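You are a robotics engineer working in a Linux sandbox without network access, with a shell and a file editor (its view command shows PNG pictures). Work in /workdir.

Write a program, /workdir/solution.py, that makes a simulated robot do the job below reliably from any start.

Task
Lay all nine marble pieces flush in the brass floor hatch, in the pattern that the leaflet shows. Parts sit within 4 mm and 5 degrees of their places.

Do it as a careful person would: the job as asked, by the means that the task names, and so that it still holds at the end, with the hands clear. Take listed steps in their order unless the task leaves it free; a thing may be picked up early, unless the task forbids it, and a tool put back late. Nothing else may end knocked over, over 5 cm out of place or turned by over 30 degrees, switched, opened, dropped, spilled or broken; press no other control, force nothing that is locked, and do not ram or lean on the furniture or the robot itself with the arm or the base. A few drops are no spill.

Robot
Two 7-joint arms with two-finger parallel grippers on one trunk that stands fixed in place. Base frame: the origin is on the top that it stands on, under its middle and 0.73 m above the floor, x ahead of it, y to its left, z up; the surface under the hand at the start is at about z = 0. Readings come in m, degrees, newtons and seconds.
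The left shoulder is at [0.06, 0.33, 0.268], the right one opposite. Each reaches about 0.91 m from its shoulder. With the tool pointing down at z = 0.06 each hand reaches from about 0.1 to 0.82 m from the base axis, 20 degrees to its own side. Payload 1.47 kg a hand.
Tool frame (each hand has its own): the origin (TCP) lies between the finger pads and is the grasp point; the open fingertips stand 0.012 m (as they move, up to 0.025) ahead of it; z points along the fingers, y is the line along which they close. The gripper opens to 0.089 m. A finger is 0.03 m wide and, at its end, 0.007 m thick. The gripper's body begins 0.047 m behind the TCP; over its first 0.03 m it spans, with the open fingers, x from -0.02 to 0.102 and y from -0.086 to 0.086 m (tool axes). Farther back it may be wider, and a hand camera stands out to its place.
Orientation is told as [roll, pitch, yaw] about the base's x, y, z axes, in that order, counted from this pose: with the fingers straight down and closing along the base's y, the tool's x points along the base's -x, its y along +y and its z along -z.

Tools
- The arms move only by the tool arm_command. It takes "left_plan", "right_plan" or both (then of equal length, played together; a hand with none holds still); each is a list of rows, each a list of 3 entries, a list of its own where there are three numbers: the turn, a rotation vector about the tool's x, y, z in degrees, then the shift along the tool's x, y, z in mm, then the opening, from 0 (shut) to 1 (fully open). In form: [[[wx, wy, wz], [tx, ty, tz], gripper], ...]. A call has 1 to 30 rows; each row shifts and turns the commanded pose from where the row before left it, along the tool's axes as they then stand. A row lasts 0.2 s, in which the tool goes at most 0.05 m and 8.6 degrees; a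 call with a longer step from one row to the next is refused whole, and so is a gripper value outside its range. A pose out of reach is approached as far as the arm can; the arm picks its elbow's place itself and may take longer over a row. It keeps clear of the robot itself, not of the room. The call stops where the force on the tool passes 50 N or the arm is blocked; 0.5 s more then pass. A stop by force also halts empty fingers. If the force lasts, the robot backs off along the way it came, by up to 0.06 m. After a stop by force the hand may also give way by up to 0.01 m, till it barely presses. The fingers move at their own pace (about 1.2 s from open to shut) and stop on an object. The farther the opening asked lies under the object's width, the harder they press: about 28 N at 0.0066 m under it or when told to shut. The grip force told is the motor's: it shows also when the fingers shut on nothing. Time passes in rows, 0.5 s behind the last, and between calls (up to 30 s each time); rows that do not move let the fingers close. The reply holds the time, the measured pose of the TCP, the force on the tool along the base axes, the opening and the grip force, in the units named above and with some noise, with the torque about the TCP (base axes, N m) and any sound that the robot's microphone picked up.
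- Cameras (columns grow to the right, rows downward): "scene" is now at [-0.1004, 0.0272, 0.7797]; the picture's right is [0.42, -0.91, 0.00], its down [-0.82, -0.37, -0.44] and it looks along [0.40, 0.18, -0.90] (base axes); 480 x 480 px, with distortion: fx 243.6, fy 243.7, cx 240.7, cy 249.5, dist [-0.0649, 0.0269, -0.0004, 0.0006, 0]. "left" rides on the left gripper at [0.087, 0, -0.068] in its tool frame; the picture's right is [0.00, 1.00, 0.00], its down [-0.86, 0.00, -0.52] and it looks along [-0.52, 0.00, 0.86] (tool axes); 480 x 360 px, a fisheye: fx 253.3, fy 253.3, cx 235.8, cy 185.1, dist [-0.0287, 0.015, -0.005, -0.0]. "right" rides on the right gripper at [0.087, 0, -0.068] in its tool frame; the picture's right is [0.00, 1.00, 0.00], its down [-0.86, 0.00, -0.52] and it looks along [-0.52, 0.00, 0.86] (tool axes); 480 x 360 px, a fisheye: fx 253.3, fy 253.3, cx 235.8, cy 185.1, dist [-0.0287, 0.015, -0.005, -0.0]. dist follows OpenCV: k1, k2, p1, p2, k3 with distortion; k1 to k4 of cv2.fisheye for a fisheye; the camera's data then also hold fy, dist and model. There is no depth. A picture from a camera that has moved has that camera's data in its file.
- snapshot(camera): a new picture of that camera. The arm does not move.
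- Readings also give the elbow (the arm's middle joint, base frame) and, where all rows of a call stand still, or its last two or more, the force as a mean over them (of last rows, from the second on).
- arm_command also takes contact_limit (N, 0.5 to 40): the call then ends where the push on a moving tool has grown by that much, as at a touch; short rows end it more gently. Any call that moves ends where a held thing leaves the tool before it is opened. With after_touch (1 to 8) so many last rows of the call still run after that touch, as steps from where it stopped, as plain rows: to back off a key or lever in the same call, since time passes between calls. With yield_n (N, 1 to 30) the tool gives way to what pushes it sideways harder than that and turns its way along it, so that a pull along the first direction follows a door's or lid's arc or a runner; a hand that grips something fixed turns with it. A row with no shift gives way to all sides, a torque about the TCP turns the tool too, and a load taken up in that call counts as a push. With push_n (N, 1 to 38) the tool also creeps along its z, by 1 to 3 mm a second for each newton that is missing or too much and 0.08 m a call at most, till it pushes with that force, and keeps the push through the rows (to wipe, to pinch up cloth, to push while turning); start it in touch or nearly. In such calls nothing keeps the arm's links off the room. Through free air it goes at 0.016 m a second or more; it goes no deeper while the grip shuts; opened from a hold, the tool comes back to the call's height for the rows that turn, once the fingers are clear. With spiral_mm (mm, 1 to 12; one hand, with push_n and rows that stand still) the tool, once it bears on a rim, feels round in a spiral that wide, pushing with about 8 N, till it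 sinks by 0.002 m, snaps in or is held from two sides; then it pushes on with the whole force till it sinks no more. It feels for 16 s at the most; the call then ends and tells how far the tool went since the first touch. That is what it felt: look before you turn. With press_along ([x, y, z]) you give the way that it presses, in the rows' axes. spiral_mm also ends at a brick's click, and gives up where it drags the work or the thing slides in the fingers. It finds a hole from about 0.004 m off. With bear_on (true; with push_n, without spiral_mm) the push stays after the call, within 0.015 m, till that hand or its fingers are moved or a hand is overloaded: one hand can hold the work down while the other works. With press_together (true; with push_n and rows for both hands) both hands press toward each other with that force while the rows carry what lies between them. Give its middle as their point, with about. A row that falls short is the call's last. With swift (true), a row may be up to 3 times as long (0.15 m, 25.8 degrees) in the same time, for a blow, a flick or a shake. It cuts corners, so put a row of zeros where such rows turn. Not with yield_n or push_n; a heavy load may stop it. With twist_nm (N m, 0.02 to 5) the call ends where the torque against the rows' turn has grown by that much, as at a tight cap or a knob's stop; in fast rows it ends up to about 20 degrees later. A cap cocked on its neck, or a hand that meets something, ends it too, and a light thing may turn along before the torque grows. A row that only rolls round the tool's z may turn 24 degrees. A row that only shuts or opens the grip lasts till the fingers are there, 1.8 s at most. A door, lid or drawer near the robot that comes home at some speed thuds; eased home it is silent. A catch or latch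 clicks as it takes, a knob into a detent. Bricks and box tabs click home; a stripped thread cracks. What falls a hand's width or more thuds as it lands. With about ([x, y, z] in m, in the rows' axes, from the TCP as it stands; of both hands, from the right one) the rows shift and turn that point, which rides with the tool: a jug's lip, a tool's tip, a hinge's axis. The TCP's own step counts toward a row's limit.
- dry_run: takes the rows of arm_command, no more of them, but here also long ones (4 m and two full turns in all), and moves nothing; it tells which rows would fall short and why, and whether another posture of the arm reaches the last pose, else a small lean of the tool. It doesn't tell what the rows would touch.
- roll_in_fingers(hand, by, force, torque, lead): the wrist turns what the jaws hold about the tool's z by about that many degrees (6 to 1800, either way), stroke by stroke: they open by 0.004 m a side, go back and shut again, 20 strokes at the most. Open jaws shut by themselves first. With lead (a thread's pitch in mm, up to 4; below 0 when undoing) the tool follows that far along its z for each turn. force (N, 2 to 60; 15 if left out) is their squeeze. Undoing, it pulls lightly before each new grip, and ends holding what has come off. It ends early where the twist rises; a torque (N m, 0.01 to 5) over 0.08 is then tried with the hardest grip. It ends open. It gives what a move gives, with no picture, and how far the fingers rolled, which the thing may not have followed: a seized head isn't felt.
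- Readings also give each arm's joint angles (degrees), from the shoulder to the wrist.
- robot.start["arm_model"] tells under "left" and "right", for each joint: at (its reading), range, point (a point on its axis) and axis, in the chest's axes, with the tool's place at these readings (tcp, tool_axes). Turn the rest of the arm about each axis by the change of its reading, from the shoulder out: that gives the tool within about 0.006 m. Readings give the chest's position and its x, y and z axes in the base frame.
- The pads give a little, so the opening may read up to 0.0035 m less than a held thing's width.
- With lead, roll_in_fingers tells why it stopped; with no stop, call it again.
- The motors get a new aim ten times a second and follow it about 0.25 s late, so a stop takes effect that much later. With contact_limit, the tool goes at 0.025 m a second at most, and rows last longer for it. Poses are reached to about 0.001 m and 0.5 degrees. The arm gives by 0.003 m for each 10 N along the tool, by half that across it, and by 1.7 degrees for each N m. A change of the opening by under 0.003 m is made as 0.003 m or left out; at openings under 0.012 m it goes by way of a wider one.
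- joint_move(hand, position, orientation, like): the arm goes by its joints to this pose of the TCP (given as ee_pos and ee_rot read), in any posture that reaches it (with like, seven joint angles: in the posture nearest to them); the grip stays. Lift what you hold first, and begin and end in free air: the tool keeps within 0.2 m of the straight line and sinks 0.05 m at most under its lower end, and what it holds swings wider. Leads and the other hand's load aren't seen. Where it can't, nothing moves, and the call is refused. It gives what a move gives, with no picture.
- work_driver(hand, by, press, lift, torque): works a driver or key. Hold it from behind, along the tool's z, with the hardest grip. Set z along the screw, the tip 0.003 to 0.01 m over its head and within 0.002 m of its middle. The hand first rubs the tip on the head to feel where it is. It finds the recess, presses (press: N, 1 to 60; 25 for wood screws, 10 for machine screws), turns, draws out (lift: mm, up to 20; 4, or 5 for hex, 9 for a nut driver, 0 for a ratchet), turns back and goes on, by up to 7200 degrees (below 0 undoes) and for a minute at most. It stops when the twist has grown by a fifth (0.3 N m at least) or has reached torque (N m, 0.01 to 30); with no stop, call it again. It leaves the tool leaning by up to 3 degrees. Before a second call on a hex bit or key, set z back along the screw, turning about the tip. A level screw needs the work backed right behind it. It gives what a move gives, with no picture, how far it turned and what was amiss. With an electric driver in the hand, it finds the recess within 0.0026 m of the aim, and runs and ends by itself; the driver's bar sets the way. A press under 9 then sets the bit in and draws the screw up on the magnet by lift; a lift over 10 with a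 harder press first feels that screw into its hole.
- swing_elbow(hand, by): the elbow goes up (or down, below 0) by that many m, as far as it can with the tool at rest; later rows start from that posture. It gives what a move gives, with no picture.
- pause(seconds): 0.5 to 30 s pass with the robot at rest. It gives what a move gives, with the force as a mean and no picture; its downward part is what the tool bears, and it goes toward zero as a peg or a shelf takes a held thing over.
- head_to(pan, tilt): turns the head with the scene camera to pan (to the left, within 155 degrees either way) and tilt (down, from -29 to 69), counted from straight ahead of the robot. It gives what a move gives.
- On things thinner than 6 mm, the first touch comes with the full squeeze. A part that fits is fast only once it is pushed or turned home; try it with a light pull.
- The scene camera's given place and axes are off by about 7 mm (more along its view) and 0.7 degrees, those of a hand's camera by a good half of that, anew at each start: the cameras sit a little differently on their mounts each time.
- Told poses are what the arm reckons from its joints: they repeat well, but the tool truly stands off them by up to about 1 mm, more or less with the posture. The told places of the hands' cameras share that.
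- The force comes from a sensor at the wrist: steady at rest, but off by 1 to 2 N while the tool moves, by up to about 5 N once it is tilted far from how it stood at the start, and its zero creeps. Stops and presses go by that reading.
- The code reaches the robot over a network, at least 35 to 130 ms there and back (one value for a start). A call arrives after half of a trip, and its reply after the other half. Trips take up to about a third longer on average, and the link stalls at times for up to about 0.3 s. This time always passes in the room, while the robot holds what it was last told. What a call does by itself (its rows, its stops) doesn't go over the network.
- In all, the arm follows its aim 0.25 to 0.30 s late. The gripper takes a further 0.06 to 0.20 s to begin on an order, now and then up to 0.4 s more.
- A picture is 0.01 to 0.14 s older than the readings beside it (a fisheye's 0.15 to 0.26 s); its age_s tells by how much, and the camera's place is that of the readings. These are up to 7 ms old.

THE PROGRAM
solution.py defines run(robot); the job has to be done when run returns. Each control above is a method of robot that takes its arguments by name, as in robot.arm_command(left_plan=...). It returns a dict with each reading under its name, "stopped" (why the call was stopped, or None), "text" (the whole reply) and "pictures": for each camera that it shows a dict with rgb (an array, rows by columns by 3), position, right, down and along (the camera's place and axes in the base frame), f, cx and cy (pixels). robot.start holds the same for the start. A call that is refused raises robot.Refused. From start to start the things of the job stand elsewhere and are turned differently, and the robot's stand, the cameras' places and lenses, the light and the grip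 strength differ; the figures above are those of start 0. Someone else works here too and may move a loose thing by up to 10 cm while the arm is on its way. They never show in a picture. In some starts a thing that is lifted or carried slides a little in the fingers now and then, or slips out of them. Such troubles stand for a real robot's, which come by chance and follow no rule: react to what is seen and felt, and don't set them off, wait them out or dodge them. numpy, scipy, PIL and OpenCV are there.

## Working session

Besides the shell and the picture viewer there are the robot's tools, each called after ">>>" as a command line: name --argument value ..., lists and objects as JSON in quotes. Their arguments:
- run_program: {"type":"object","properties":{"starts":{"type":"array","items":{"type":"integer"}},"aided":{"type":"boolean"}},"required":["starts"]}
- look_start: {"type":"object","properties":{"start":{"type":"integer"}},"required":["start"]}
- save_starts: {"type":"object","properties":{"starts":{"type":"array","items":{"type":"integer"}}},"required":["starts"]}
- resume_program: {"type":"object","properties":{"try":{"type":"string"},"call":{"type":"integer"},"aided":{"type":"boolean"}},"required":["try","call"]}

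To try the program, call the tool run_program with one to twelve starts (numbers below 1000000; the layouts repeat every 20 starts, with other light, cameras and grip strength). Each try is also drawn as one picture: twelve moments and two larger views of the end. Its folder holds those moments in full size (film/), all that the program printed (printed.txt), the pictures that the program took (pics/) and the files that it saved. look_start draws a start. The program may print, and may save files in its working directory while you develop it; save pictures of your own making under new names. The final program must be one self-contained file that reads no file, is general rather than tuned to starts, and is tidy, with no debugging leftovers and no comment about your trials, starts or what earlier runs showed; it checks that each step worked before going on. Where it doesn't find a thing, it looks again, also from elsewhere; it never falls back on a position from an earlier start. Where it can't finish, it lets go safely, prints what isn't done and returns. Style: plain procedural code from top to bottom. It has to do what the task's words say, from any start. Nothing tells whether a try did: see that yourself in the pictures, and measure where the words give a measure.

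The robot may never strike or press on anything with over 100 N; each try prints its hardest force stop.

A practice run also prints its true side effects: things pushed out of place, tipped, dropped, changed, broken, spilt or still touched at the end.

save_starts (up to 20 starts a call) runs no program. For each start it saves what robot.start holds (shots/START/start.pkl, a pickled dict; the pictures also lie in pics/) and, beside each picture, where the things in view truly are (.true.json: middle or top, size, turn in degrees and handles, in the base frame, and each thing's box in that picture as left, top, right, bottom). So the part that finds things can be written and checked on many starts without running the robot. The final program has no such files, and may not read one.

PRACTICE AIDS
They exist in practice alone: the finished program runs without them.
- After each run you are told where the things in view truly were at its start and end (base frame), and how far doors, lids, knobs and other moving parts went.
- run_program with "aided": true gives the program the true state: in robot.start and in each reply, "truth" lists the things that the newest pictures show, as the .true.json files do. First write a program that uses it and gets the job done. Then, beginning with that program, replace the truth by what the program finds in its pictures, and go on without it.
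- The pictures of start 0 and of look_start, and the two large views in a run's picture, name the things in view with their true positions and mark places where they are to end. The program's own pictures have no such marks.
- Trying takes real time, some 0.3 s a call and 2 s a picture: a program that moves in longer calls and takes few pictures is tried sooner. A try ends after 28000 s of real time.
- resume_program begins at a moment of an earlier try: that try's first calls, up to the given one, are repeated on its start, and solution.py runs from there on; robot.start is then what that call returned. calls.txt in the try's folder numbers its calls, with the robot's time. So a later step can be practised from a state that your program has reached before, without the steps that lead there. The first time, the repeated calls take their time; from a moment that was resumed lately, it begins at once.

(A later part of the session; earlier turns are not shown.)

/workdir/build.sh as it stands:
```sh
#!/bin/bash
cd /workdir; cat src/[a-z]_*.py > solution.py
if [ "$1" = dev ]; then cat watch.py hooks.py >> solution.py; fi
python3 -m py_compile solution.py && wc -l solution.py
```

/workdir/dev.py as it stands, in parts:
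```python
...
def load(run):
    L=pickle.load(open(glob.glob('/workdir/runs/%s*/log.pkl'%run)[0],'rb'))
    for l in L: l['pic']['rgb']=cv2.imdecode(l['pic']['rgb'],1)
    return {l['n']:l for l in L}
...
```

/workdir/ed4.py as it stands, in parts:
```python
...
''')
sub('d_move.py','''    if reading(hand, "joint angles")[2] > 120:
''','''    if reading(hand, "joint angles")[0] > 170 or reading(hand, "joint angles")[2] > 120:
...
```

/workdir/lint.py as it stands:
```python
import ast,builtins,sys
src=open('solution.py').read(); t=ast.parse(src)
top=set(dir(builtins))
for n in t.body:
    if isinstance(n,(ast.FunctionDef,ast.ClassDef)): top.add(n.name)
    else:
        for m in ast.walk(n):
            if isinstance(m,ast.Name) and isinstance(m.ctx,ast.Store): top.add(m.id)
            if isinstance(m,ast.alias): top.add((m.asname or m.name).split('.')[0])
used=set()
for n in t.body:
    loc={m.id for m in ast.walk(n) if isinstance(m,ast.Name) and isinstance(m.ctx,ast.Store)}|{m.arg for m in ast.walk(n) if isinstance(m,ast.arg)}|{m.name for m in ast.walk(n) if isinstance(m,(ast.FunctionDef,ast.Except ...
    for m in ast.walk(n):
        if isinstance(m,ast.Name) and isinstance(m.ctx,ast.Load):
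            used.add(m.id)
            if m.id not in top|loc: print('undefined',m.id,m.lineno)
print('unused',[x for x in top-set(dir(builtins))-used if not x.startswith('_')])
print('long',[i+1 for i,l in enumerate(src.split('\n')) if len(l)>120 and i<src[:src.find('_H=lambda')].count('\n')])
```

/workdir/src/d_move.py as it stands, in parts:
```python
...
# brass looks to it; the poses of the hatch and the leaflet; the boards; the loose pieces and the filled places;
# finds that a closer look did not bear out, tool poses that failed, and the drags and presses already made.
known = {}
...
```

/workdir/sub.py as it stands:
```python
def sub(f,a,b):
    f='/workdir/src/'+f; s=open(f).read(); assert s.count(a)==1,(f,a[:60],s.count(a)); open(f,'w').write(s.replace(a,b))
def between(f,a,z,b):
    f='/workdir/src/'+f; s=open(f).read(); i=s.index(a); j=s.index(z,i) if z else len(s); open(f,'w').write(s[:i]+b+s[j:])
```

```bash
cd /workdir && cat src/f_handle.py | head -270
```

```text
# ---------------------------------------------------------------- choosing a piece and a grasp

JAW_PLAY = 10 * MM
# The fingertips take only the top of a piece, so that its lower part can enter the hatch.
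GRIP_DEPTH = 9 * MM
# The height of one piece on another on a board; the fingers go lower only slowly and by feel.
PILE_HEIGHT = 44 * MM
# Leans of the tool and depths of the grip: for cramped spots, and for pieces that lie half sunk between others.
OTHER_GRIPS = [(lean, 12 * MM) for lean in (15, -15, 30, 45)] + [(0, 5 * MM)]
# How far off its middle a piece may be taken.
OFFSETS = {"strip": MM * np.arange(-45, 46, 15), "white": MM * np.arange(-12, 13, 12),
           "black": MM * np.arange(-12, 13, 12), "diamond": [0.0]}


def grasp_pose(kind, turn, offset=0.0, lean=0.0, depth=GRIP_DEPTH):
    """The tool's pose in a piece's frame, with the fingertips that deep below the piece's top."""
    tip = THICK / 2 - depth + 15 * MM * abs(np.sin(np.radians(lean)))
    return pose(yaw=turn) @ pose(offset, 0, tip, 0, lean) @ pose(z=fingertip_reach(WIDTH[kind])) @ DOWN


def leans_steeply(T):
    return tilt_of(T) > 20


def gripped_as(T):
    """The pose by which the tool is aimed at a piece.

    One that leans steeply is taken from straight above, and deeper. One that lies flat at about the height
    of the table's or a board's top is taken to lie on it.
    """
    if leans_steeply(T):
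        return level_pose(T, T[2, 3] - 3 * MM)
    z = min((THICK / 2, BOARD_TOP + THICK / 2), key=lambda level: abs(level - T[2, 3]))
    return level_pose(T, z) if tilt_of(T) < 0.5 and abs(z - T[2, 3]) < 3 * MM else T


def opening_for(kind, T, grasp):
    """The opening with which the jaws pass down both sides of a piece."""
    return np.ptp(apply(inverse(gripped_as(T) @ grasp) @ T, corners(kind))[:, 1]) + JAW_PLAY


def finger_points(opening):
    """The room that the fingers need beside a piece, as points in the tool frame; only their ends are thin."""
    half, tip = opening / 2, fingertip_reach(opening - JAW_PLAY)
    finger = np.vstack([lattice((-15 * MM, 15 * MM), (half - 4 * MM, half + thick), (tip - start, tip - end), 6 * MM)
                        for thick, start, end in MM * np.array([(8, 0, 5), (12.5, 10.5, 42)])])
    return np.vstack([finger, finger * [1, -1, 1]])


def trouble(hand, tool):
    """The awkwardness of a tool pose, and more for each failure with the wrist there or in that very pose."""
    near = [T for h, T in known["failed"] if h == hand and np.linalg.norm(wrist_of(T) - wrist_of(tool)) < 25 * MM]
    return awkwardness(hand, tool) + sum(2 + 1.5 * (mismatch(T, tool) < 20 * MM) for T in near)


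def spins(kind):
    """The turns that leave a kind's outline as it is."""
    return [pose(yaw=turn) for turn in ((0, 90, 180, 270) if kind == "diamond" else (0,))]


def others_than(index):
    return laid_pieces() + known["loose"][:index] + known["loose"][index + 1:]


def turns_of(kind):
    return (0, 180) if kind == "strip" else (0, 90, 180, 270)


def room_for_fingers(kind, T, grasp, others):
    return room_by_pieces(apply(gripped_as(T) @ grasp, finger_points(opening_for(kind, T, grasp))), others)


def grasps_of(kind, T, others, grips):
    """The grasps on a piece that have room for the fingers, as (cost, grasp)."""
    grasps = []
    for turn, offset, (lean, depth) in itertools.product(turns_of(kind), OFFSETS[kind], grips):
        grasp = grasp_pose(kind, turn, offset, lean, depth)
        room = room_for_fingers(kind, T, grasp, others)
        if room > 0 and tilt_of(gripped_as(T) @ grasp) < 50:
            cost = 2 * max(0.0, 1 - room / (5 * MM)) + 80 * abs(offset) + abs(lean) / 30 + 3 * (depth < GRIP_DEPTH)
            skew = opening_for(kind, T, grasp) - JAW_PLAY - WIDTH[kind]
            grasps.append((cost + tilt_of(T) / 100 + 0.3 * skew / MM, grasp))
    return grasps


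def hatch_footprint():
    return apply(known["hatch"], at_height(RIM_OUTER * SQUARE, 0.0))[:, :2]


def best_plan(indices, places):
    """The best way to take one of the loose pieces to one of the places, as (piece, hand, grasp, place).

    A piece that can't go straight there is first fetched to a better spot; its place is then None.
    """
    plans = []
    for index in indices:
        kind, T = known["loose"][index]
        fitting = [place for place in places if PLACES[place][1] == kind and not leans_steeply(T)]
        for grips, targets in (([(0, GRIP_DEPTH)], fitting), (OTHER_GRIPS, [])):
            for cost, grasp in grasps_of(kind, T, others_than(index), grips):
                for hand in SIDE:
                    pick = cost + trouble(hand, gripped_as(T) @ grasp) + 0.3 * (hand != known["busy"])
                    plans.append((pick + 8, index, hand, grasp, None))
                    for place in targets if pick < np.inf else ():
                        put = min(trouble(hand, in_hatch(PLACES[place][2] @ S @ grasp)) for S in spins(kind))
                        plans.append((pick + put, index, hand, grasp, place))
    best = min(plans, key=lambda plan: plan[0], default=(np.inf,))
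    return best[1:] if best[0] < np.inf else None


# ---------------------------------------------------------------- picking

def sight_piece(views, index):
    """Measures a loose piece anew. Tells whether it still lies where and how it was thought to."""
    kind, before = known["loose"][index]
    T, support = fit_piece(views[-1:], kind, before, any_way_round=len(views) == 1)
    seen = support > 0.55 and sum(not has_colour(view, kind, T) for view in views) < 2
    if seen and len(views) > 1:
        T = fit_piece(views, kind, T)[0]
        seen = not sinks_into(kind, T, [piece for piece in laid_pieces() if piece[0] == kind])
    if not seen:
        known["doubted"].append(known["loose"].pop(index))
        note_pieces(views[-1:], around(before))
        return False
    known["loose"][index] = (kind, T)
    return mismatch(level_pose(before, 0.0), level_pose(T, 0.0)) < 25 * MM and not stands(T)


def holding(hand, kind):
    return known["opening"][hand] < WIDTH[kind] and -5 * MM < reading(hand, "gripper_width") - WIDTH[kind] < 5.5 * MM


def viewpoint(hand, tool, number):
    """The poses to look from on the way to a grasp: from either side of the piece, then from close by."""
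    distance, swing = ((0.11, 30), (0.07, -30), (0.04, 0))[number]
    wrist = wrist_angle(hand, tool)
    swung = backed_off(tool, distance) @ pose(yaw=wrist - np.clip(wrist + swing, 0, 360))
    spot = swung if awkwardness(hand, swung) < np.inf else backed_off(tool, distance)
    lowest = apply(spot, finger_points(known["opening"][hand]))[:, 2].min()
    return raised(spot, max(0.0, PILE_HEIGHT - lowest))


def pick(robot, hand, index, grasp):
    """Takes a piece that the hand hovers over. Gives its pose in the tool frame, or None."""
    (kind, T), views = known["loose"][index], []
    for number in range(3):
        if number > 0:
            move(robot, hand, [viewpoint(hand, gripped_as(T) @ grasp, number)], settle=1)
        views.append(look(robot, hand))
        if not sight_piece(views, index):
            return None
        T = known["loose"][index][1]
    tool, known["opening"][hand] = gripped_as(T) @ grasp, opening_for(kind, T, grasp)
    if room_for_fingers(kind, T, grasp, others_than(index)) < -2 * MM:
        return None
    creep(robot, hand, [backed_off(tool, 22 * MM), tool])
    if mismatch(tool_pose(hand), tool) < 4 * MM:
        set_opening(robot, hand, WIDTH[kind] - 12 * MM)
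        if holding(hand, kind):
            slide = step_of(inverse(tool) @ tool_pose(hand)) * [1, 0, 1, 0, 1, 0]
            move(robot, hand, [backed_off(tool, 12 * MM)], step=6 * MM)
            if holding(hand, kind):
                del known["loose"][index]
                return inverse(grasp @ nudge(slide))
        set_opening(robot, hand, opening_for(kind, T, grasp))
    move(robot, hand, [backed_off(tool_pose(hand), 45 * MM)], step=10 * MM)
    return None


def sight_held(view, kind, held):
    """Measures how the piece sits in the fingers, where it may have slid or pivoted. None if it isn't seen."""
    tool, axes = view["tool"], np.abs(held[:3, :3].T)
    best = (None, 0.45)
    for slide, sag, pivot, roll, bonus in ((1.0, 2.5, 1.5, 0.5, 0.0), (4, 4, 7, 3, -0.06)):
        doubt = np.concatenate([axes @ [slide, 0.7, sag] * MM, axes @ [roll, pivot, 0.5]])
        T, support = fit([dict(view, clear=view["lens"])], EDGES[kind], tool @ held, doubt)
        seen = inverse(tool) @ T
        if support + bonus > best[1] and seen[2, 3] > held[2, 3] - 3 * MM:
            best = (seen, support + bonus)
    return best[0]


def let_go(robot, hand, kind):
    """Opens just so far that the piece slides down between the pads, and withdraws."""
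    set_opening(robot, hand, WIDTH[kind] + 2.5 * MM)
    set_opening(robot, hand, WIDTH[kind] + 8 * MM)
    move(robot, hand, [backed_off(tool_pose(hand), 22 * MM)], step=11 * MM)


def lies_firm(outline):
    """Whether a piece with that footprint is well on a board or well off both, so that it can't tip over an edge."""
    core = (outline + outline.mean(0)) / 2
    return all(gap_between(outline, board) > 18 * MM
               or (core @ side_normals(board).T - (board * side_normals(board)).sum(1)).max() < -14 * MM
               for board in known["boards"].values())


def set_aside(robot, hand, kind, held):
    """Puts the held piece down on the nearest free spot where it is easy to take, or failing that where it is."""
    now = tool_pose(hand) @ held
    things = [footprint(k, T) for k, T in known["loose"]] + [hatch_footprint()]
    spots = []
    for x in np.arange(0.18, 0.45, 0.015):
        for y in known["hatch"][1, 3] + np.arange(-0.36, 0.36, 0.015):
            for yaw in (yaw_of(now), yaw_of(now) + wrap(90 - yaw_of(now), 180)):
                T = pose(x, y, BOARD_TOP + THICK / 2, yaw)
                room = min(gap_between(footprint(kind, T), other) for other in things)
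                if room > 22 * MM and lies_firm(footprint(kind, T)):
                    tool = T @ inverse(held)
                    ease = min(awkwardness(h, T @ grasp_pose(kind, turn)) for h in SIDE for turn in (0, 180))
                    spots.append((ease + awkwardness(hand, tool) + 3 * mismatch(now, T) - 10 * min(room, 0.04), tool))
    for _, tool in sorted(spots, key=lambda spot: spot[0])[:40:4]:
        if not holding(hand, kind):
            return
        if travel(robot, hand, raised(tool, 30 * MM), tool[2, 3] + 40 * MM, apply(held, corners(kind)), [tool]):
            break
    creep(robot, hand, [raised(tool_pose(hand), THICK / 2 - 2 * MM - (tool_pose(hand) @ held)[2, 3])], 2.5)
    if holding(hand, kind):
        known["loose"].append((kind, tool_pose(hand) @ held))
    let_go(robot, hand, kind)


# ---------------------------------------------------------------- laying

# How far toward the middle of the hatch the pieces of each step enter, where there is room for that.
ENTRY_MARGIN = MM * np.array([2.0, 0.0, 2.5, 0.0, 0.0])
# Where a push on a piece's inner faces ends, in the piece's frame; x points back from the face.
PUSH_ENDS = {"strip": [pose(0, 11 * MM, 0, 90)],
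             "white": [pose(-22.5 * MM, 2 * MM, 0, 180), pose(2 * MM, -22.5 * MM, 0, -90)],
             "black": [pose(-13.5 * MM, -13.5 * MM, 0, -135)], "diamond": []}
SHUT_TIPS = lattice((-15 * MM, 15 * MM), (-7 * MM, 7 * MM), (fingertip_reach(0.0), 0.0), 5 * MM)


def inward(T, by):
    return pose(*(-by * unit(T[:2, 3]))) @ T


def align(robot, hand, kind, held, target):
    """Brings the held piece to hover over the target, a pose in the hatch's frame.

    The first look is from further up and in, where the piece hides none of the hatch's walls.
    Gives the piece's pose in the tool frame, or None where it can't be laid as it is held.
    """
    for attempt in range(6):
        tool = in_hatch(target) @ inverse(held)
        hover = raised(tool, THICK + 4 * MM)
        way = mismatch(hover, tool_pose(hand))
        if tilt_of(tool) > 8:
            return None
        if attempt > 0 and way < (2 + attempt) * MM:
            return held
        close = attempt > 0 and way < 40 * MM
        if close:
            arrived = move(robot, hand, [raised(hover, 5 * MM), hover], 3 * MM, settle=1, contact_limit=4)
        else:
            overview = raised(in_hatch(inward(target, 12 * MM)) @ inverse(held), 2 * THICK + 4 * MM)
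            arrived = travel(robot, hand, overview, CARRY_HEIGHT, apply(held, corners(kind)), [tool])
        if not arrived or not holding(hand, kind):
            return None
        view = look(robot, hand)
        held = sight_held(view, kind, held)
        if held is None:
            return None
        hatch_seen = follow_hatch(cover(view, apply(view["tool"] @ held, corners(kind))), (1.2 if close else 3) * MM)
        if not hatch_seen and not close:
            return None
    return None
```

```bash
cd /workdir && cat src/f_handle.py | tail -n +271
```

```text
def seat(robot, hand, kind, goal):
    """Lowers the held piece to the goal, giving way to what pushes it sideways. Tells whether it got there."""
    move(robot, hand, [raised_to(goal, tool_pose(hand)[2, 3] - MM)], settle=3)
    free = wrench(hand)
    creep(robot, hand, [goal])
    aim, felt, stalls = goal.copy(), np.zeros(6), 0
    for push in range(12):
        x, y, z = tool_pose(hand)[:3, 3]
        aim = pose(yaw=2 * felt[5]) @ aim
        aim[:3, 3] = x + 0.25 * MM * felt[0], y + 0.25 * MM * felt[1], max(goal[2, 3], z - (2.2 + 0.15 * push) * MM)
        move(robot, hand, [aim], 1.5 * MM, settle=3)
        felt, height = wrench(hand) - free, tool_pose(hand)[2, 3]
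        sideways, tipping = np.linalg.norm(felt[:2]), np.linalg.norm(felt[3:5])
        stalls = stalls + 1 if height > z - 0.2 * MM else 0
        if not holding(hand, kind) or tipping > 0.27 or felt[2] > 13:
            return False
        if height < goal[2, 3] + 1.2 * MM and felt[2] < 3.5 and sideways < 2.5 and tipping < 0.12:
            return True
        if stalls == 3:
            break
    return False


def fingertip(T, heading, height):
    """The tool's pose with its shut fingertips over a pose in the hatch's frame, that high over the rim."""
    x, y, _ = in_hatch(T)[:3, 3]
    return upright(x, y, RIM_TOP + height + fingertip_reach(0.0), heading)


def press_home(robot, hand, place):
    """Presses on a place with shut fingers. Tells whether a piece lies there level with the rim."""
    flush = fingertip(inward(PLACES[place][2], 2 * MM), heading_of(tool_pose(hand)), 0.0)
    set_opening(robot, hand, 0.0)
    creep(robot, hand, [raised(flush, 18 * MM), raised(flush, 8 * MM)], 4, 3 * MM)
    for force in (10, 22):
        creep(robot, hand, [raised(flush, -force * 0.35 * MM)], force)
        proud = tool_pose(hand)[2, 3] - flush[2, 3]
        if proud < 1.5 * MM:
            break
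    move(robot, hand, [raised(flush, max(proud, 0.0) + 12 * MM)])
    return abs(proud) < 1.8 * MM


def snug(robot, hand, place):
    """Pushes a piece in the hatch out against the rim or the border, wherever the fingertips fit beside it.

    Tells whether it got there.
    """
    _, kind, T = PLACES[place]
    for face in PUSH_ENDS[kind]:
        ways = []
        for turn, half in ((90, 7 * MM), (-90, 7 * MM), (0, 15 * MM), (180, 15 * MM)):
            heading = yaw_of(in_hatch(T @ face)) + turn
            start, end = (fingertip(T @ face @ pose(x=half + gap), heading, -7 * MM) for gap in (12 * MM, 0.0))
            if room_by_pieces(apply(start, SHUT_TIPS), laid_pieces(but=place)) > 2 * MM:
                ways.append((awkwardness(hand, end) + 5 * mismatch(start, tool_pose(hand)), start, end))
        cost, start, end = min(ways, key=lambda way: way[0], default=(np.inf, None, None))
        if cost == np.inf:
            continue
        known["opening"][hand] = 0.0
        over = raised(start, 19 * MM)
        if not travel(robot, hand, over, over[2, 3], onward=[start]):
            continue
        if creep(robot, hand, [start], 4, 3 * MM):
            for _ in range(3):
                if creep(robot, hand, [end], 6) or apart(tool_pose(hand), end) < 2 * MM:
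                    break
        short = np.linalg.norm((tool_pose(hand) - end)[:3, 3])
        move(robot, hand, [pose(*(0.25 * (start - end)[:3, 3])) @ raised(tool_pose(hand), by) for by in (0.0, 19 * MM)])
        if short > 4 * MM:
            return False
    return True


def make_flush(robot, hand, place):
    """Presses the piece under the hand home and pushes it outward; where both work, its place counts as filled."""
    move(robot, hand, [raised_to(tool_pose(hand), RIM_TOP + THICK + 30 * MM)])
    if press_home(robot, hand, place) and snug(robot, hand, place):
        known["laid"].append(place)


def lay(robot, hand, kind, held, place):
    """Brings the held piece into its place and lets go of it there, or else somewhere safe."""
    step, _, T = PLACES[place]
    entry = inward(T, ENTRY_MARGIN[step])
    spin = min(spins(kind), key=lambda S: trouble(hand, in_hatch(entry @ S) @ inverse(held)))
    tips = box([-15 * MM, 15 * MM], [-WIDTH[kind] / 2, WIDTH[kind] / 2], [fingertip_reach(WIDTH[kind])])
    for x, y in MM * np.array([(0, 0), (0, 0), (1.5, 0), (-1.5, 0), (0, 1.5), (0, -1.5)]):
        target = entry @ pose(x, y) @ spin
        seen = align(robot, hand, kind, held, target)
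        if seen is None:
            break
        held = seen
        tool = in_hatch(target) @ inverse(held)
        lift = RIM_TOP + 1.5 * MM - apply(tool, tips)[:, 2].min()
        if lift > THICK - 3 * MM:
            break
        if seat(robot, hand, kind, raised(tool, lift)):
            let_go(robot, hand, kind)
        if not holding(hand, kind):
            break
        move(robot, hand, [raised_to(tool_pose(hand), tool[2, 3] + THICK + 8 * MM)], 5 * MM)
    if holding(hand, kind):
        known["failed"].append((hand, in_hatch(T @ spin) @ inverse(held)))
        set_aside(robot, hand, kind, held)
        for other in known["laid"]:
            snug(robot, hand, other)
    elif apart(tool_pose(hand) @ held, in_hatch(T)) < 10 * MM:
        make_flush(robot, hand, place)


# ---------------------------------------------------------------- pieces that went astray

def lies_at(kind, T, place):
    """Whether a loose piece lies in a place, or is about to drop into it."""
    _, wanted, goal = PLACES[place]
    turn = min(abs(wrap(yaw_of(in_hatch(goal @ S)) - yaw_of(T))) for S in spins(wanted))
    return kind == wanted and apart(T, in_hatch(goal)) < 9 * MM and turn < 10 and T[2, 3] < RIM_TOP + 3 * MM


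def hover_over(robot, kind, T):
    """Brings shut fingertips over a piece's middle. Gives the hand and the tool's pose at the touch, or None twice."""
    x, y, z = upper_face(kind, T)[:3, 3]
    ways = [(hand, upright(x, y, z + fingertip_reach(0.0), yaw_of(T) + turn)) for hand in SIDE for turn in (0, 180)]
    hand, tool = min(ways, key=lambda way: trouble(*way) + 0.3 * (way[0] != known["busy"]))
    if awkwardness(hand, tool) == np.inf:
        return None, None
    take_turn(robot, hand)
    known["opening"][hand] = 0.0
    arrived = travel(robot, hand, raised(tool, 25 * MM), 0.1, onward=[tool])
    known["failed"].append((hand, tool))
    return (hand, tool) if arrived else (None, None)


def press_on(robot, kind, T, place):
    """Makes a piece flush that lies in or just over its place."""
    hand, _ = hover_over(robot, kind, T)
    if hand is not None:
        make_flush(robot, hand, place)


def touch(robot, kind, T):
    """Sets shut fingertips on a piece. Gives the hand, or None where it doesn't get there or feels nothing."""
    hand, tool = hover_over(robot, kind, T)
    if hand is None:
        known["doubted"].append((kind, T))
    elif creep(robot, hand, [raised(tool, -10 * MM if stands(T) else -5 * MM)], 3, 2 * MM):
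        known["doubted"] += [(kind, T)] * 2
        move(robot, hand, [raised(tool, 25 * MM)])
    else:
        return hand
    return None


def waist_of(kind):
    return at_height(along_outline(OUTLINE[kind], 8 * MM)[0], -5 * MM)


def best_drag(kind, T, others):
    """The shortest free way to where a piece leaves room for the fingers, other than those already tried."""
    waist = waist_of(kind)

    def gain(shift):
        moved = pose(*shift) @ T
        fingers = max(room_for_fingers(kind, moved, grasp_pose(kind, turn, offset), others) - 0.05 * abs(offset)
                      for turn in turns_of(kind)[:2] for offset in OFFSETS[kind])
        way = min(room_by_pieces(apply(pose(*(shift * share)) @ T, waist), others) for share in (0.3, 0.6, 1))
        leaflet = room_by_leaflet(apply(moved, waist)) - 20 * MM
        tried = sum(apart(T, start) < 20 * MM and unit(shift) @ unit(past) > 0.5 for start, past in known["dragged"])
        return min(fingers, 5 * MM) + 3 * min(way, leaflet, 0.0) - 0.08 * np.linalg.norm(shift) - 15 * MM * tried

    headings = np.append(yaw_of(T) + np.arange(0, 360, 22.5), yaw_of(known["hatch"]) + np.arange(0, 360, 90))
    shifts = [length * MM * pose(yaw=heading)[:2, 0] for length in (8, 16, 24, 35, 50, 70) for heading in headings]
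    return max(shifts, key=gain)


def drag_clear(robot, index):
    """Drags a piece that leaves no room for the fingers by its top."""
    shift = best_drag(*known["loose"][index], others_than(index))
    kind, T = known["loose"].pop(index)
    hand = touch(robot, kind, T)
    if hand is not None:
        known["dragged"].append((T, shift))
        pressed = raised(tool_pose(hand), -2 * MM)
        move(robot, hand, [pressed], settle=1)
        move(robot, hand, [pose(*(1.25 * shift)) @ pressed], 3 * MM, contact_limit=15)
        move(robot, hand, [raised(tool_pose(hand), 30 * MM)])


def topple(robot, index, toward=None):
    """Pushes a piece that stands on its side over by its upper edge, that way or else to where it has more room."""
    others = others_than(index)
    kind, T = known["loose"].pop(index)

    def room(side):
        points = np.vstack([apply(T, waist_of(kind)) + by * side for by in (15 * MM, 35 * MM)])
        return min(room_by_pieces(points, others), room_by_leaflet(points))

    way = max((T[:3, 2], -T[:3, 2]), key=room if toward is None else toward.dot)
    hand = touch(robot, kind, T)
    if hand is not None:
        over = raised(tool_pose(hand), 6 * MM)
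        behind = pose(*(-22 * MM * way)) @ over
        if creep(robot, hand, [over, behind], 4, 3 * MM):
            creep(robot, hand, [raised(behind, -10 * MM)])
            creep(robot, hand, [pose(*(32 * MM * way)) @ raised(tool_pose(hand), MM)], 6)
        move(robot, hand, [raised(tool_pose(hand), 30 * MM)])


def upside_down(view, held):
    """Whether the held diamond turns up its underside, where the edges have a wide bevel instead of a fine one."""
    held = sight_held(view, "diamond", held)
    if held is None:
        return False
    facing = max((held @ S for S in spins("diamond")), key=lambda T: T[0, 0])
    edge = view["tool"] @ facing @ pose(WIDTH["diamond"] / 2, 0, THICK / 2, pitch=45)
    across = np.linspace(-4.4, 4.4, 41)
    pixels = to_pixels(view, apply(edge, MM * box(across, np.linspace(-10, 10, 40), [0])).reshape(41, 4, 10, 3))
    profiles = sample(view["image"], pixels, cv2.INTER_CUBIC).mean(2).reshape(41, -1)

    def misfit(bevel, start, blur):
        steps = [np.tanh((across - at) / blur) for at in (start, start + bevel)]
        shading = [np.ones(41), across, np.minimum(across - start, 0)]
        return np.linalg.lstsq(np.column_stack(steps + shading), profiles, rcond=None)[1].sum()

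    fine, wide = (min(misfit(bevel, start, blur) for start in np.arange(-2.6, 0.7, 0.1) for blur in (0.2, 0.35, 0.5))
                  for bevel in (0.7, 1.8))
    return fine > 1.2 * wide


def turn_over(robot, hand):
    """Leans the held diamond so far that it drops on its side when let go, and then pushes it on over.

    It leans across the arm, which keeps the wrist off the table, and where the forearm is clear of the leaflet.
    """
    known["turnovers"] += 1
    grasp = grasp_pose("diamond", 0)
    spots = [pose(x, known["hatch"][1, 3] + y) for x in (0.27, 0.3, 0.33) for y in (-0.25, -0.2, 0.2, 0.25)]
    tools = [spot @ pose(z=BOARD_TOP + 19 * MM, yaw=bearing(hand, spot) + turn, pitch=68) @ grasp
             for spot in spots for turn in (90, -90)]
    for tool in sorted(tools, key=lambda tool: awkwardness(hand, tool)):
        forearm = np.linspace(wrist_of(tool), SHOULDER[hand], 10)
        clear = awkwardness(hand, tool) < np.inf and room_by_leaflet(forearm) > 0.09
        if clear and holding(hand, "diamond") and travel(robot, hand, raised(tool, 25 * MM), onward=[tool]):
            creep(robot, hand, [tool], 8, MM)
            let_go(robot, hand, "diamond")
            search(robot, "diamond")
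            standing = [index for index, (kind, T) in enumerate(known["loose"]) if kind == "diamond" and stands(T)]
            if standing:
                topple(robot, standing[0], -tool[:3, 2])
            return
    set_aside(robot, hand, "diamond", inverse(grasp))
```

```bash
cd /workdir && ls shots | head -50 | tr '\n' ' '; python3 - <<'E'
import json,glob
for s in range(0,20):
    fs=glob.glob(f'shots/{s}/pics/*scene*.true.json') or glob.glob(f'shots/{s}/*scene*.true.json')
    if not fs: print(s,'none'); continue
    d=json.load(open(fs[0]))
    L=d if isinstance(d,list) else d.get('things',d)
    out=[]
    for t in L:
        n=t.get('name','')
        if 'hatch' in n or 'leaflet' in n:
            out.append((n,{k:v for k,v in t.items() if k in('turn','turn_deg','yaw')}))
    print(s,out)
print(json.dumps(L[0])[:600])
E
```

```text
0 1 10 11 12 13 14 15 16 17 18 19 2 3 4 5 6 7 8 9 0 [('floor hatch', {'yaw': -178.0}), ('leaflet', {'yaw': -92.0})]
1 [('floor hatch', {'yaw': 176.0}), ('leaflet', {'yaw': -87.0})]
2 [('floor hatch', {'yaw': -99.0}), ('leaflet', {'yaw': -84.0})]
3 [('floor hatch', {'yaw': -86.0}), ('leaflet', {'yaw': -85.0})]
4 [('floor hatch', {'yaw': -90.0}), ('leaflet', {'yaw': -93.0})]
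5 [('floor hatch', {'yaw': -96.0}), ('leaflet', {'yaw': -95.0})]
6 [('floor hatch', {'yaw': -90.0}), ('leaflet', {'yaw': -89.0})]
7 [('floor hatch', {'yaw': -90.0}), ('leaflet', {'yaw': -86.0})]
8 [('floor hatch', {'yaw': 176.0}), ('leaflet', {'yaw': -90.0})]
9 [('floor hatch', {'yaw': -86.0}), ('leaflet', {'yaw': -91.0})]
10 [('floor hatch', {'yaw': 90.0}), ('leaflet', {'yaw': -86.0})]
11 [('floor hatch', {'yaw': 80.0}), ('leaflet', {'yaw': -86.0})]
12 [('floor hatch', {'yaw': 168.0}), ('leaflet', {'yaw': -89.0})]
13 [('floor hatch', {'yaw': -92.0}), ('leaflet', {'yaw': -91.0})]
14 [('floor hatch', {'yaw': -92.0}), ('leaflet', {'yaw': -83.0})]
15 [('floor hatch', {'yaw': -90.0}), ('leaflet', {'yaw': -85.0})]
16 [('floor hatch', {'yaw': 173.0}), ('leaflet', {'yaw': -90.0})]
17 [('floor hatch', {'yaw': -92.0}), ('leaflet', {'yaw': -86.0})]
18 [('floor hatch', {'yaw': -94.0}), ('leaflet', {'yaw': -89.0})]
19 [('floor hatch', {'yaw': -90.0}), ('leaflet', {'yaw': -89.0})]
{"name": "floor hatch", "centre": [0.3, 0.165, 0.011], "size": [0.162, 0.162, 0.022], "yaw": -90.0, "tilt": 0, "foot_top_z": [0.0, 0.022], "box": [192, 199, 255, 256]}
```

View /workdir/start0/pics/000_scene.png

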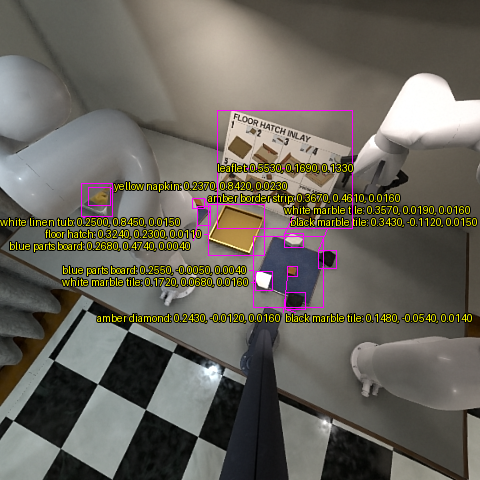

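```bash
cd /workdir && ls runs/032_start141/pics | head -20; ls v | head -60 | tr '\n' ' '
```

```text
000_left.json
000_left.png
000_right.json
000_right.png
000_scene.json
000_scene.png
013_scene.json
013_scene.png
019_right.json
019_right.png
023_right.json
023_right.png
026_right.json
026_right.png
030_right.json
030_right.png
034_right.json
034_right.png
037_right.json
037_right.png
a.png b.png leaf.png leaf2.png m0.png m12.png m16.png m4.png m8.png 
```

```bash
cd /workdir && python3 - <<'E'
from PIL import Image
import glob
ims=[]
for s in (141,142,140):
    fs=sorted(glob.glob(f'runs/032_start{s}/pics/*_right.png'))[1:4]
    ims+= [Image.open(f).convert('RGB') for f in fs]
W=Image.new('RGB',(1440,1080))
for i,m in enumerate(ims): W.paste(m,((i%3)*480,(i//3)*360))
W.save('v/a.png')
E
```

```text
(no output)
```

View /workdir/v/a.png

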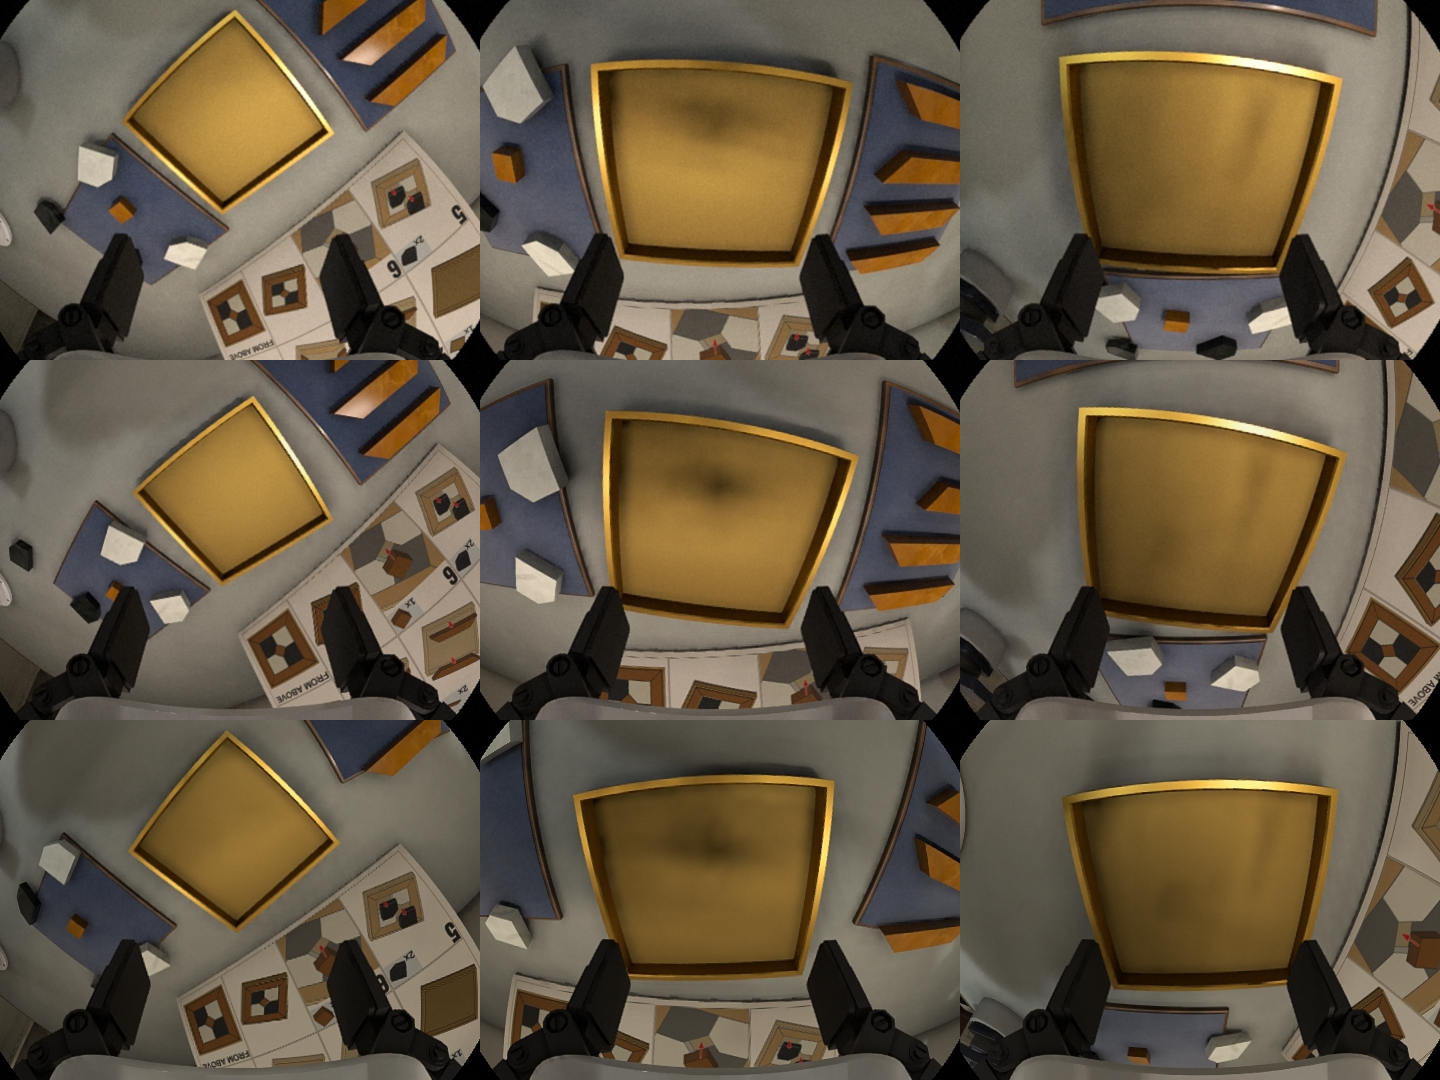

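View /workdir/v/leaf.png

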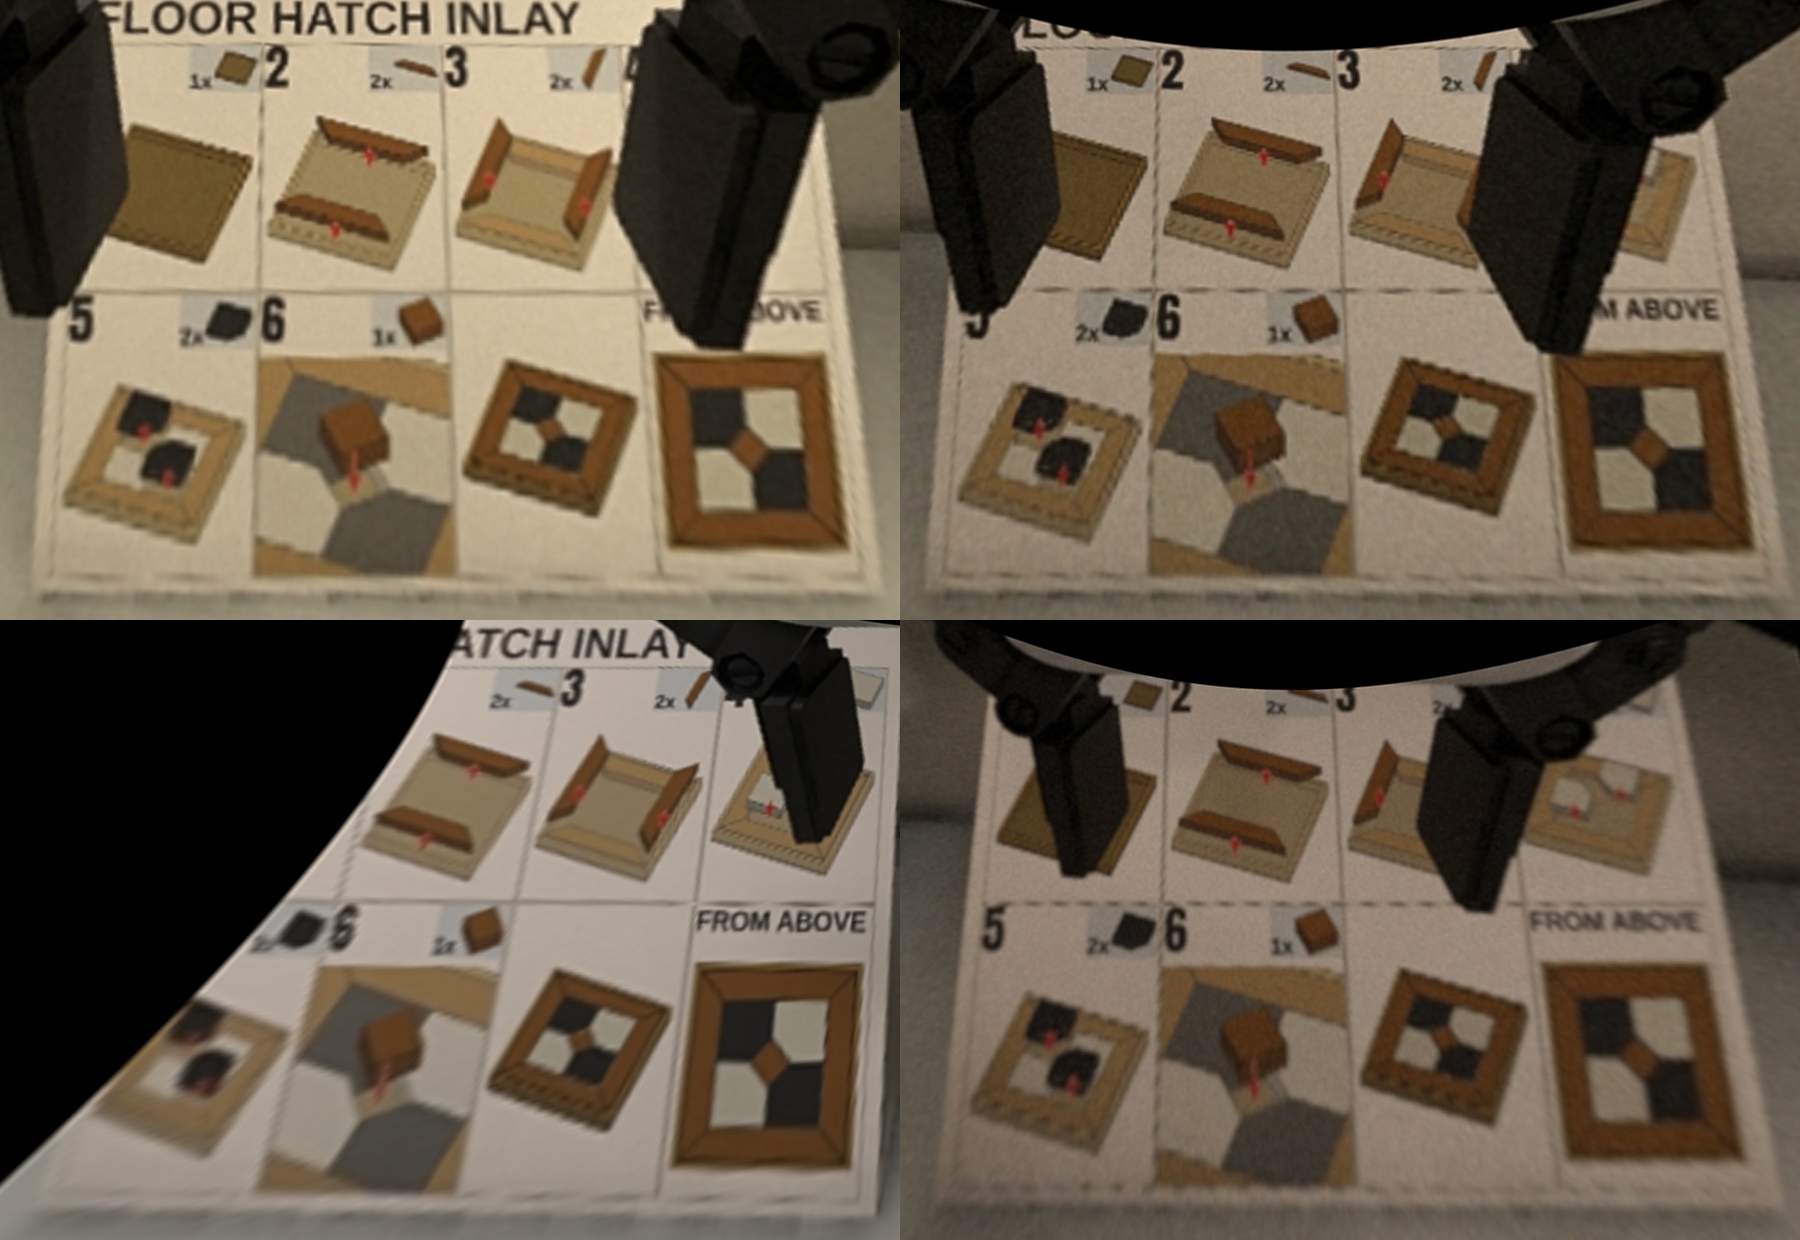

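```bash
cd /workdir && PYTHONPATH=. python3 - <<'E'
from sub import sub
sub('d_move.py',"""# finds that a closer look did not bear out, tool poses that failed, and the drags and presses already made.""",
"""# finds that a closer look did not bear out, tool poses that failed, and the drags, presses and turnovers made.""")
E
./build.sh && python3 lint.py; cp solution.py clean_v34.py; grep -n "truth\|pickle\|open(" solution.py; cat m025.py; cat ev025.py | head -40
```

```text
1693 solution.py
unused ['run']
long []
import numpy as np
# hatch, then pieces (kind, x, y, turn) as told after run 025
R={
100:((.324,.23,-178),"s .321 .293 -178;w .297 .255 92;s .261 .228 -88;b .299 .203 -178;s .387 .232 92;w .351 .205 -88;s .327 .167 2;b .348 .257 3;d .324 .23 -132"),
101:((.302,.162,176),"s .298 .099 -4;w .278 .189 86;s .239 .165 -94;b .274 .137 176;s .365 .157 86;w .326 .134 -94;s .306 .224 176;b .33 .185 -4;d .302 .162 -48"),
102:((.333,.165,-99),"s .324 .103 -9;w .312 .195 81;s .271 .175 -99;b .303 .143 171;s .396 .156 81;w .355 .135 -99;s .343 .227 171;b .362 .187 -9;d .334 .165 34"),
103:((.339,.179,-86),"s .345 .116 4;w .311 .203 94;s .276 .174 -86;b .315 .151 -176;s .402 .184 94;w .367 .155 -85;s .334 .242 -176;b .363 .207 5;d .341 .18 140"),
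104:((.3,.215,-90),"s .363 .215 90;w .274 .24 90;s .237 .215 -90;b .274 .189 -180;s .301 .152 0;w .326 .189 -90;s .3 .278 -180;b .326 .24 0;d .3 .215 45"),
105:((.31,.108,-96),"s .304 .045 -6;w .286 .136 84;s .247 .114 -96;b .281 .084 174;s .373 .101 84;w .333 .079 -96;s .316 .171 174;b .337 .13 -5;d .31 .108 39"),
106:((.358,.168,-90),"s .357 .104 0;w .331 .194 90;s .294 .167 -90;b .332 .141 -180;s .421 .168 90;w .384 .142 -90;s .356 .231 -180;b .383 .194 0;d .356 .167 -45"),
107:((.3,.165,-90),"s .299 .228 -180;w .274 .191 90;s .237 .165 -90;b .326 .191 0;s .363 .166 90;w .326 .139 -90;s .3 .102 0;b .274 .139 -180;d .301 .166 135"),
108:((.269,.119,176),"s .265 .056 -4;w .246 .147 86;s .274 .182 176;b .242 .095 176;s .206 .123 -94;w .293 .091 -94;s .332 .115 86;b .296 .142 -4;d .269 .119 -51"),
109:((.316,.126,-86),"s .321 .063 4;w .288 .15 94;s .253 .122 -86;b .292 .098 -176;s .379 .131 94;w .344 .103 -86;s .312 .189 -176;b .34 .153 5;d .317 .126 49"),
110:((.359,.173,90),"s .422 .173 90;w .334 .199 90;s .297 .173 -90;b .334 .147 -180;s .36 .11 0;w .386 .147 -90;s .359 .237 -180;b .384 .199 0;d .359 .173 45"),
111:((.311,.159,80),"s .3 .097 -10;w .29 .189 80;s .249 .171 -100;b .281 .138 170;s .373 .148 80;w .332 .129 -100;s .323 .221 170;b .341 .181 -10;d .312 .161 -56"),
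}
T={'s':[(.063,0,90),(-.063,0,-90),(0,.063,180),(0,-.063,0)],'w':[(-.0257,.0257,90),(.0257,-.0257,-90)],'b':[(.0257,.0257,0),(-.0257,-.0257,180)],'d':[(0,0,45)]}
for s,((hx,hy,a),txt) in R.items():
    a=(a+45)%90-45; c,n=np.cos(np.radians(a)),np.sin(np.radians(a)); out=[];used=set()
    for it in txt.split(';'):
        k,x,y,t=it.split(); dx,dy=float(x)-hx,float(y)-hy; u,v=c*dx+n*dy,-n*dx+c*dy
        p=min(T[k],key=lambda p:np.hypot(p[0]-u,p[1]-v)); used.add(p); per=90 if k=='d' else 360
        out.append((np.hypot(p[0]-u,p[1]-v)*1e3,abs((float(t)-a-p[2]+per/2)%per-per/2),k))
    print(s,len(used),'worst mm %.1f %s'%(max(out)[0],max(out)[2]),'worst deg %.0f %s'%max((o[1],o[2]) for o in out))
import json,glob,os,sys,numpy as np
for d in sorted(glob.glob('runs/%s_start*'%sys.argv[1])):
    seq=[]
    for f in sorted(glob.glob(d+'/pics/*.json')):
        if 'true' in f: continue
        n,cam=os.path.basename(f)[:-5].split('_')[:2]
        if int(n)==0: continue
        if cam=='scene': seq.append('H'); continue
        j=json.load(open(f))
        C=np.column_stack([j[k] for k in('right','down','along')]); M=np.column_stack([[0,1,0],[-.857,0,-.515],[-.515,0,.857]])
        R=C@M.T; p=np.array(j['position'])-R@[.087,0,-.068]
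        seq.append('%s%s:%d'%(cam[0],n,round(p[2]*1000)))
    print(d[-3:],' '.join(seq)); print()
```

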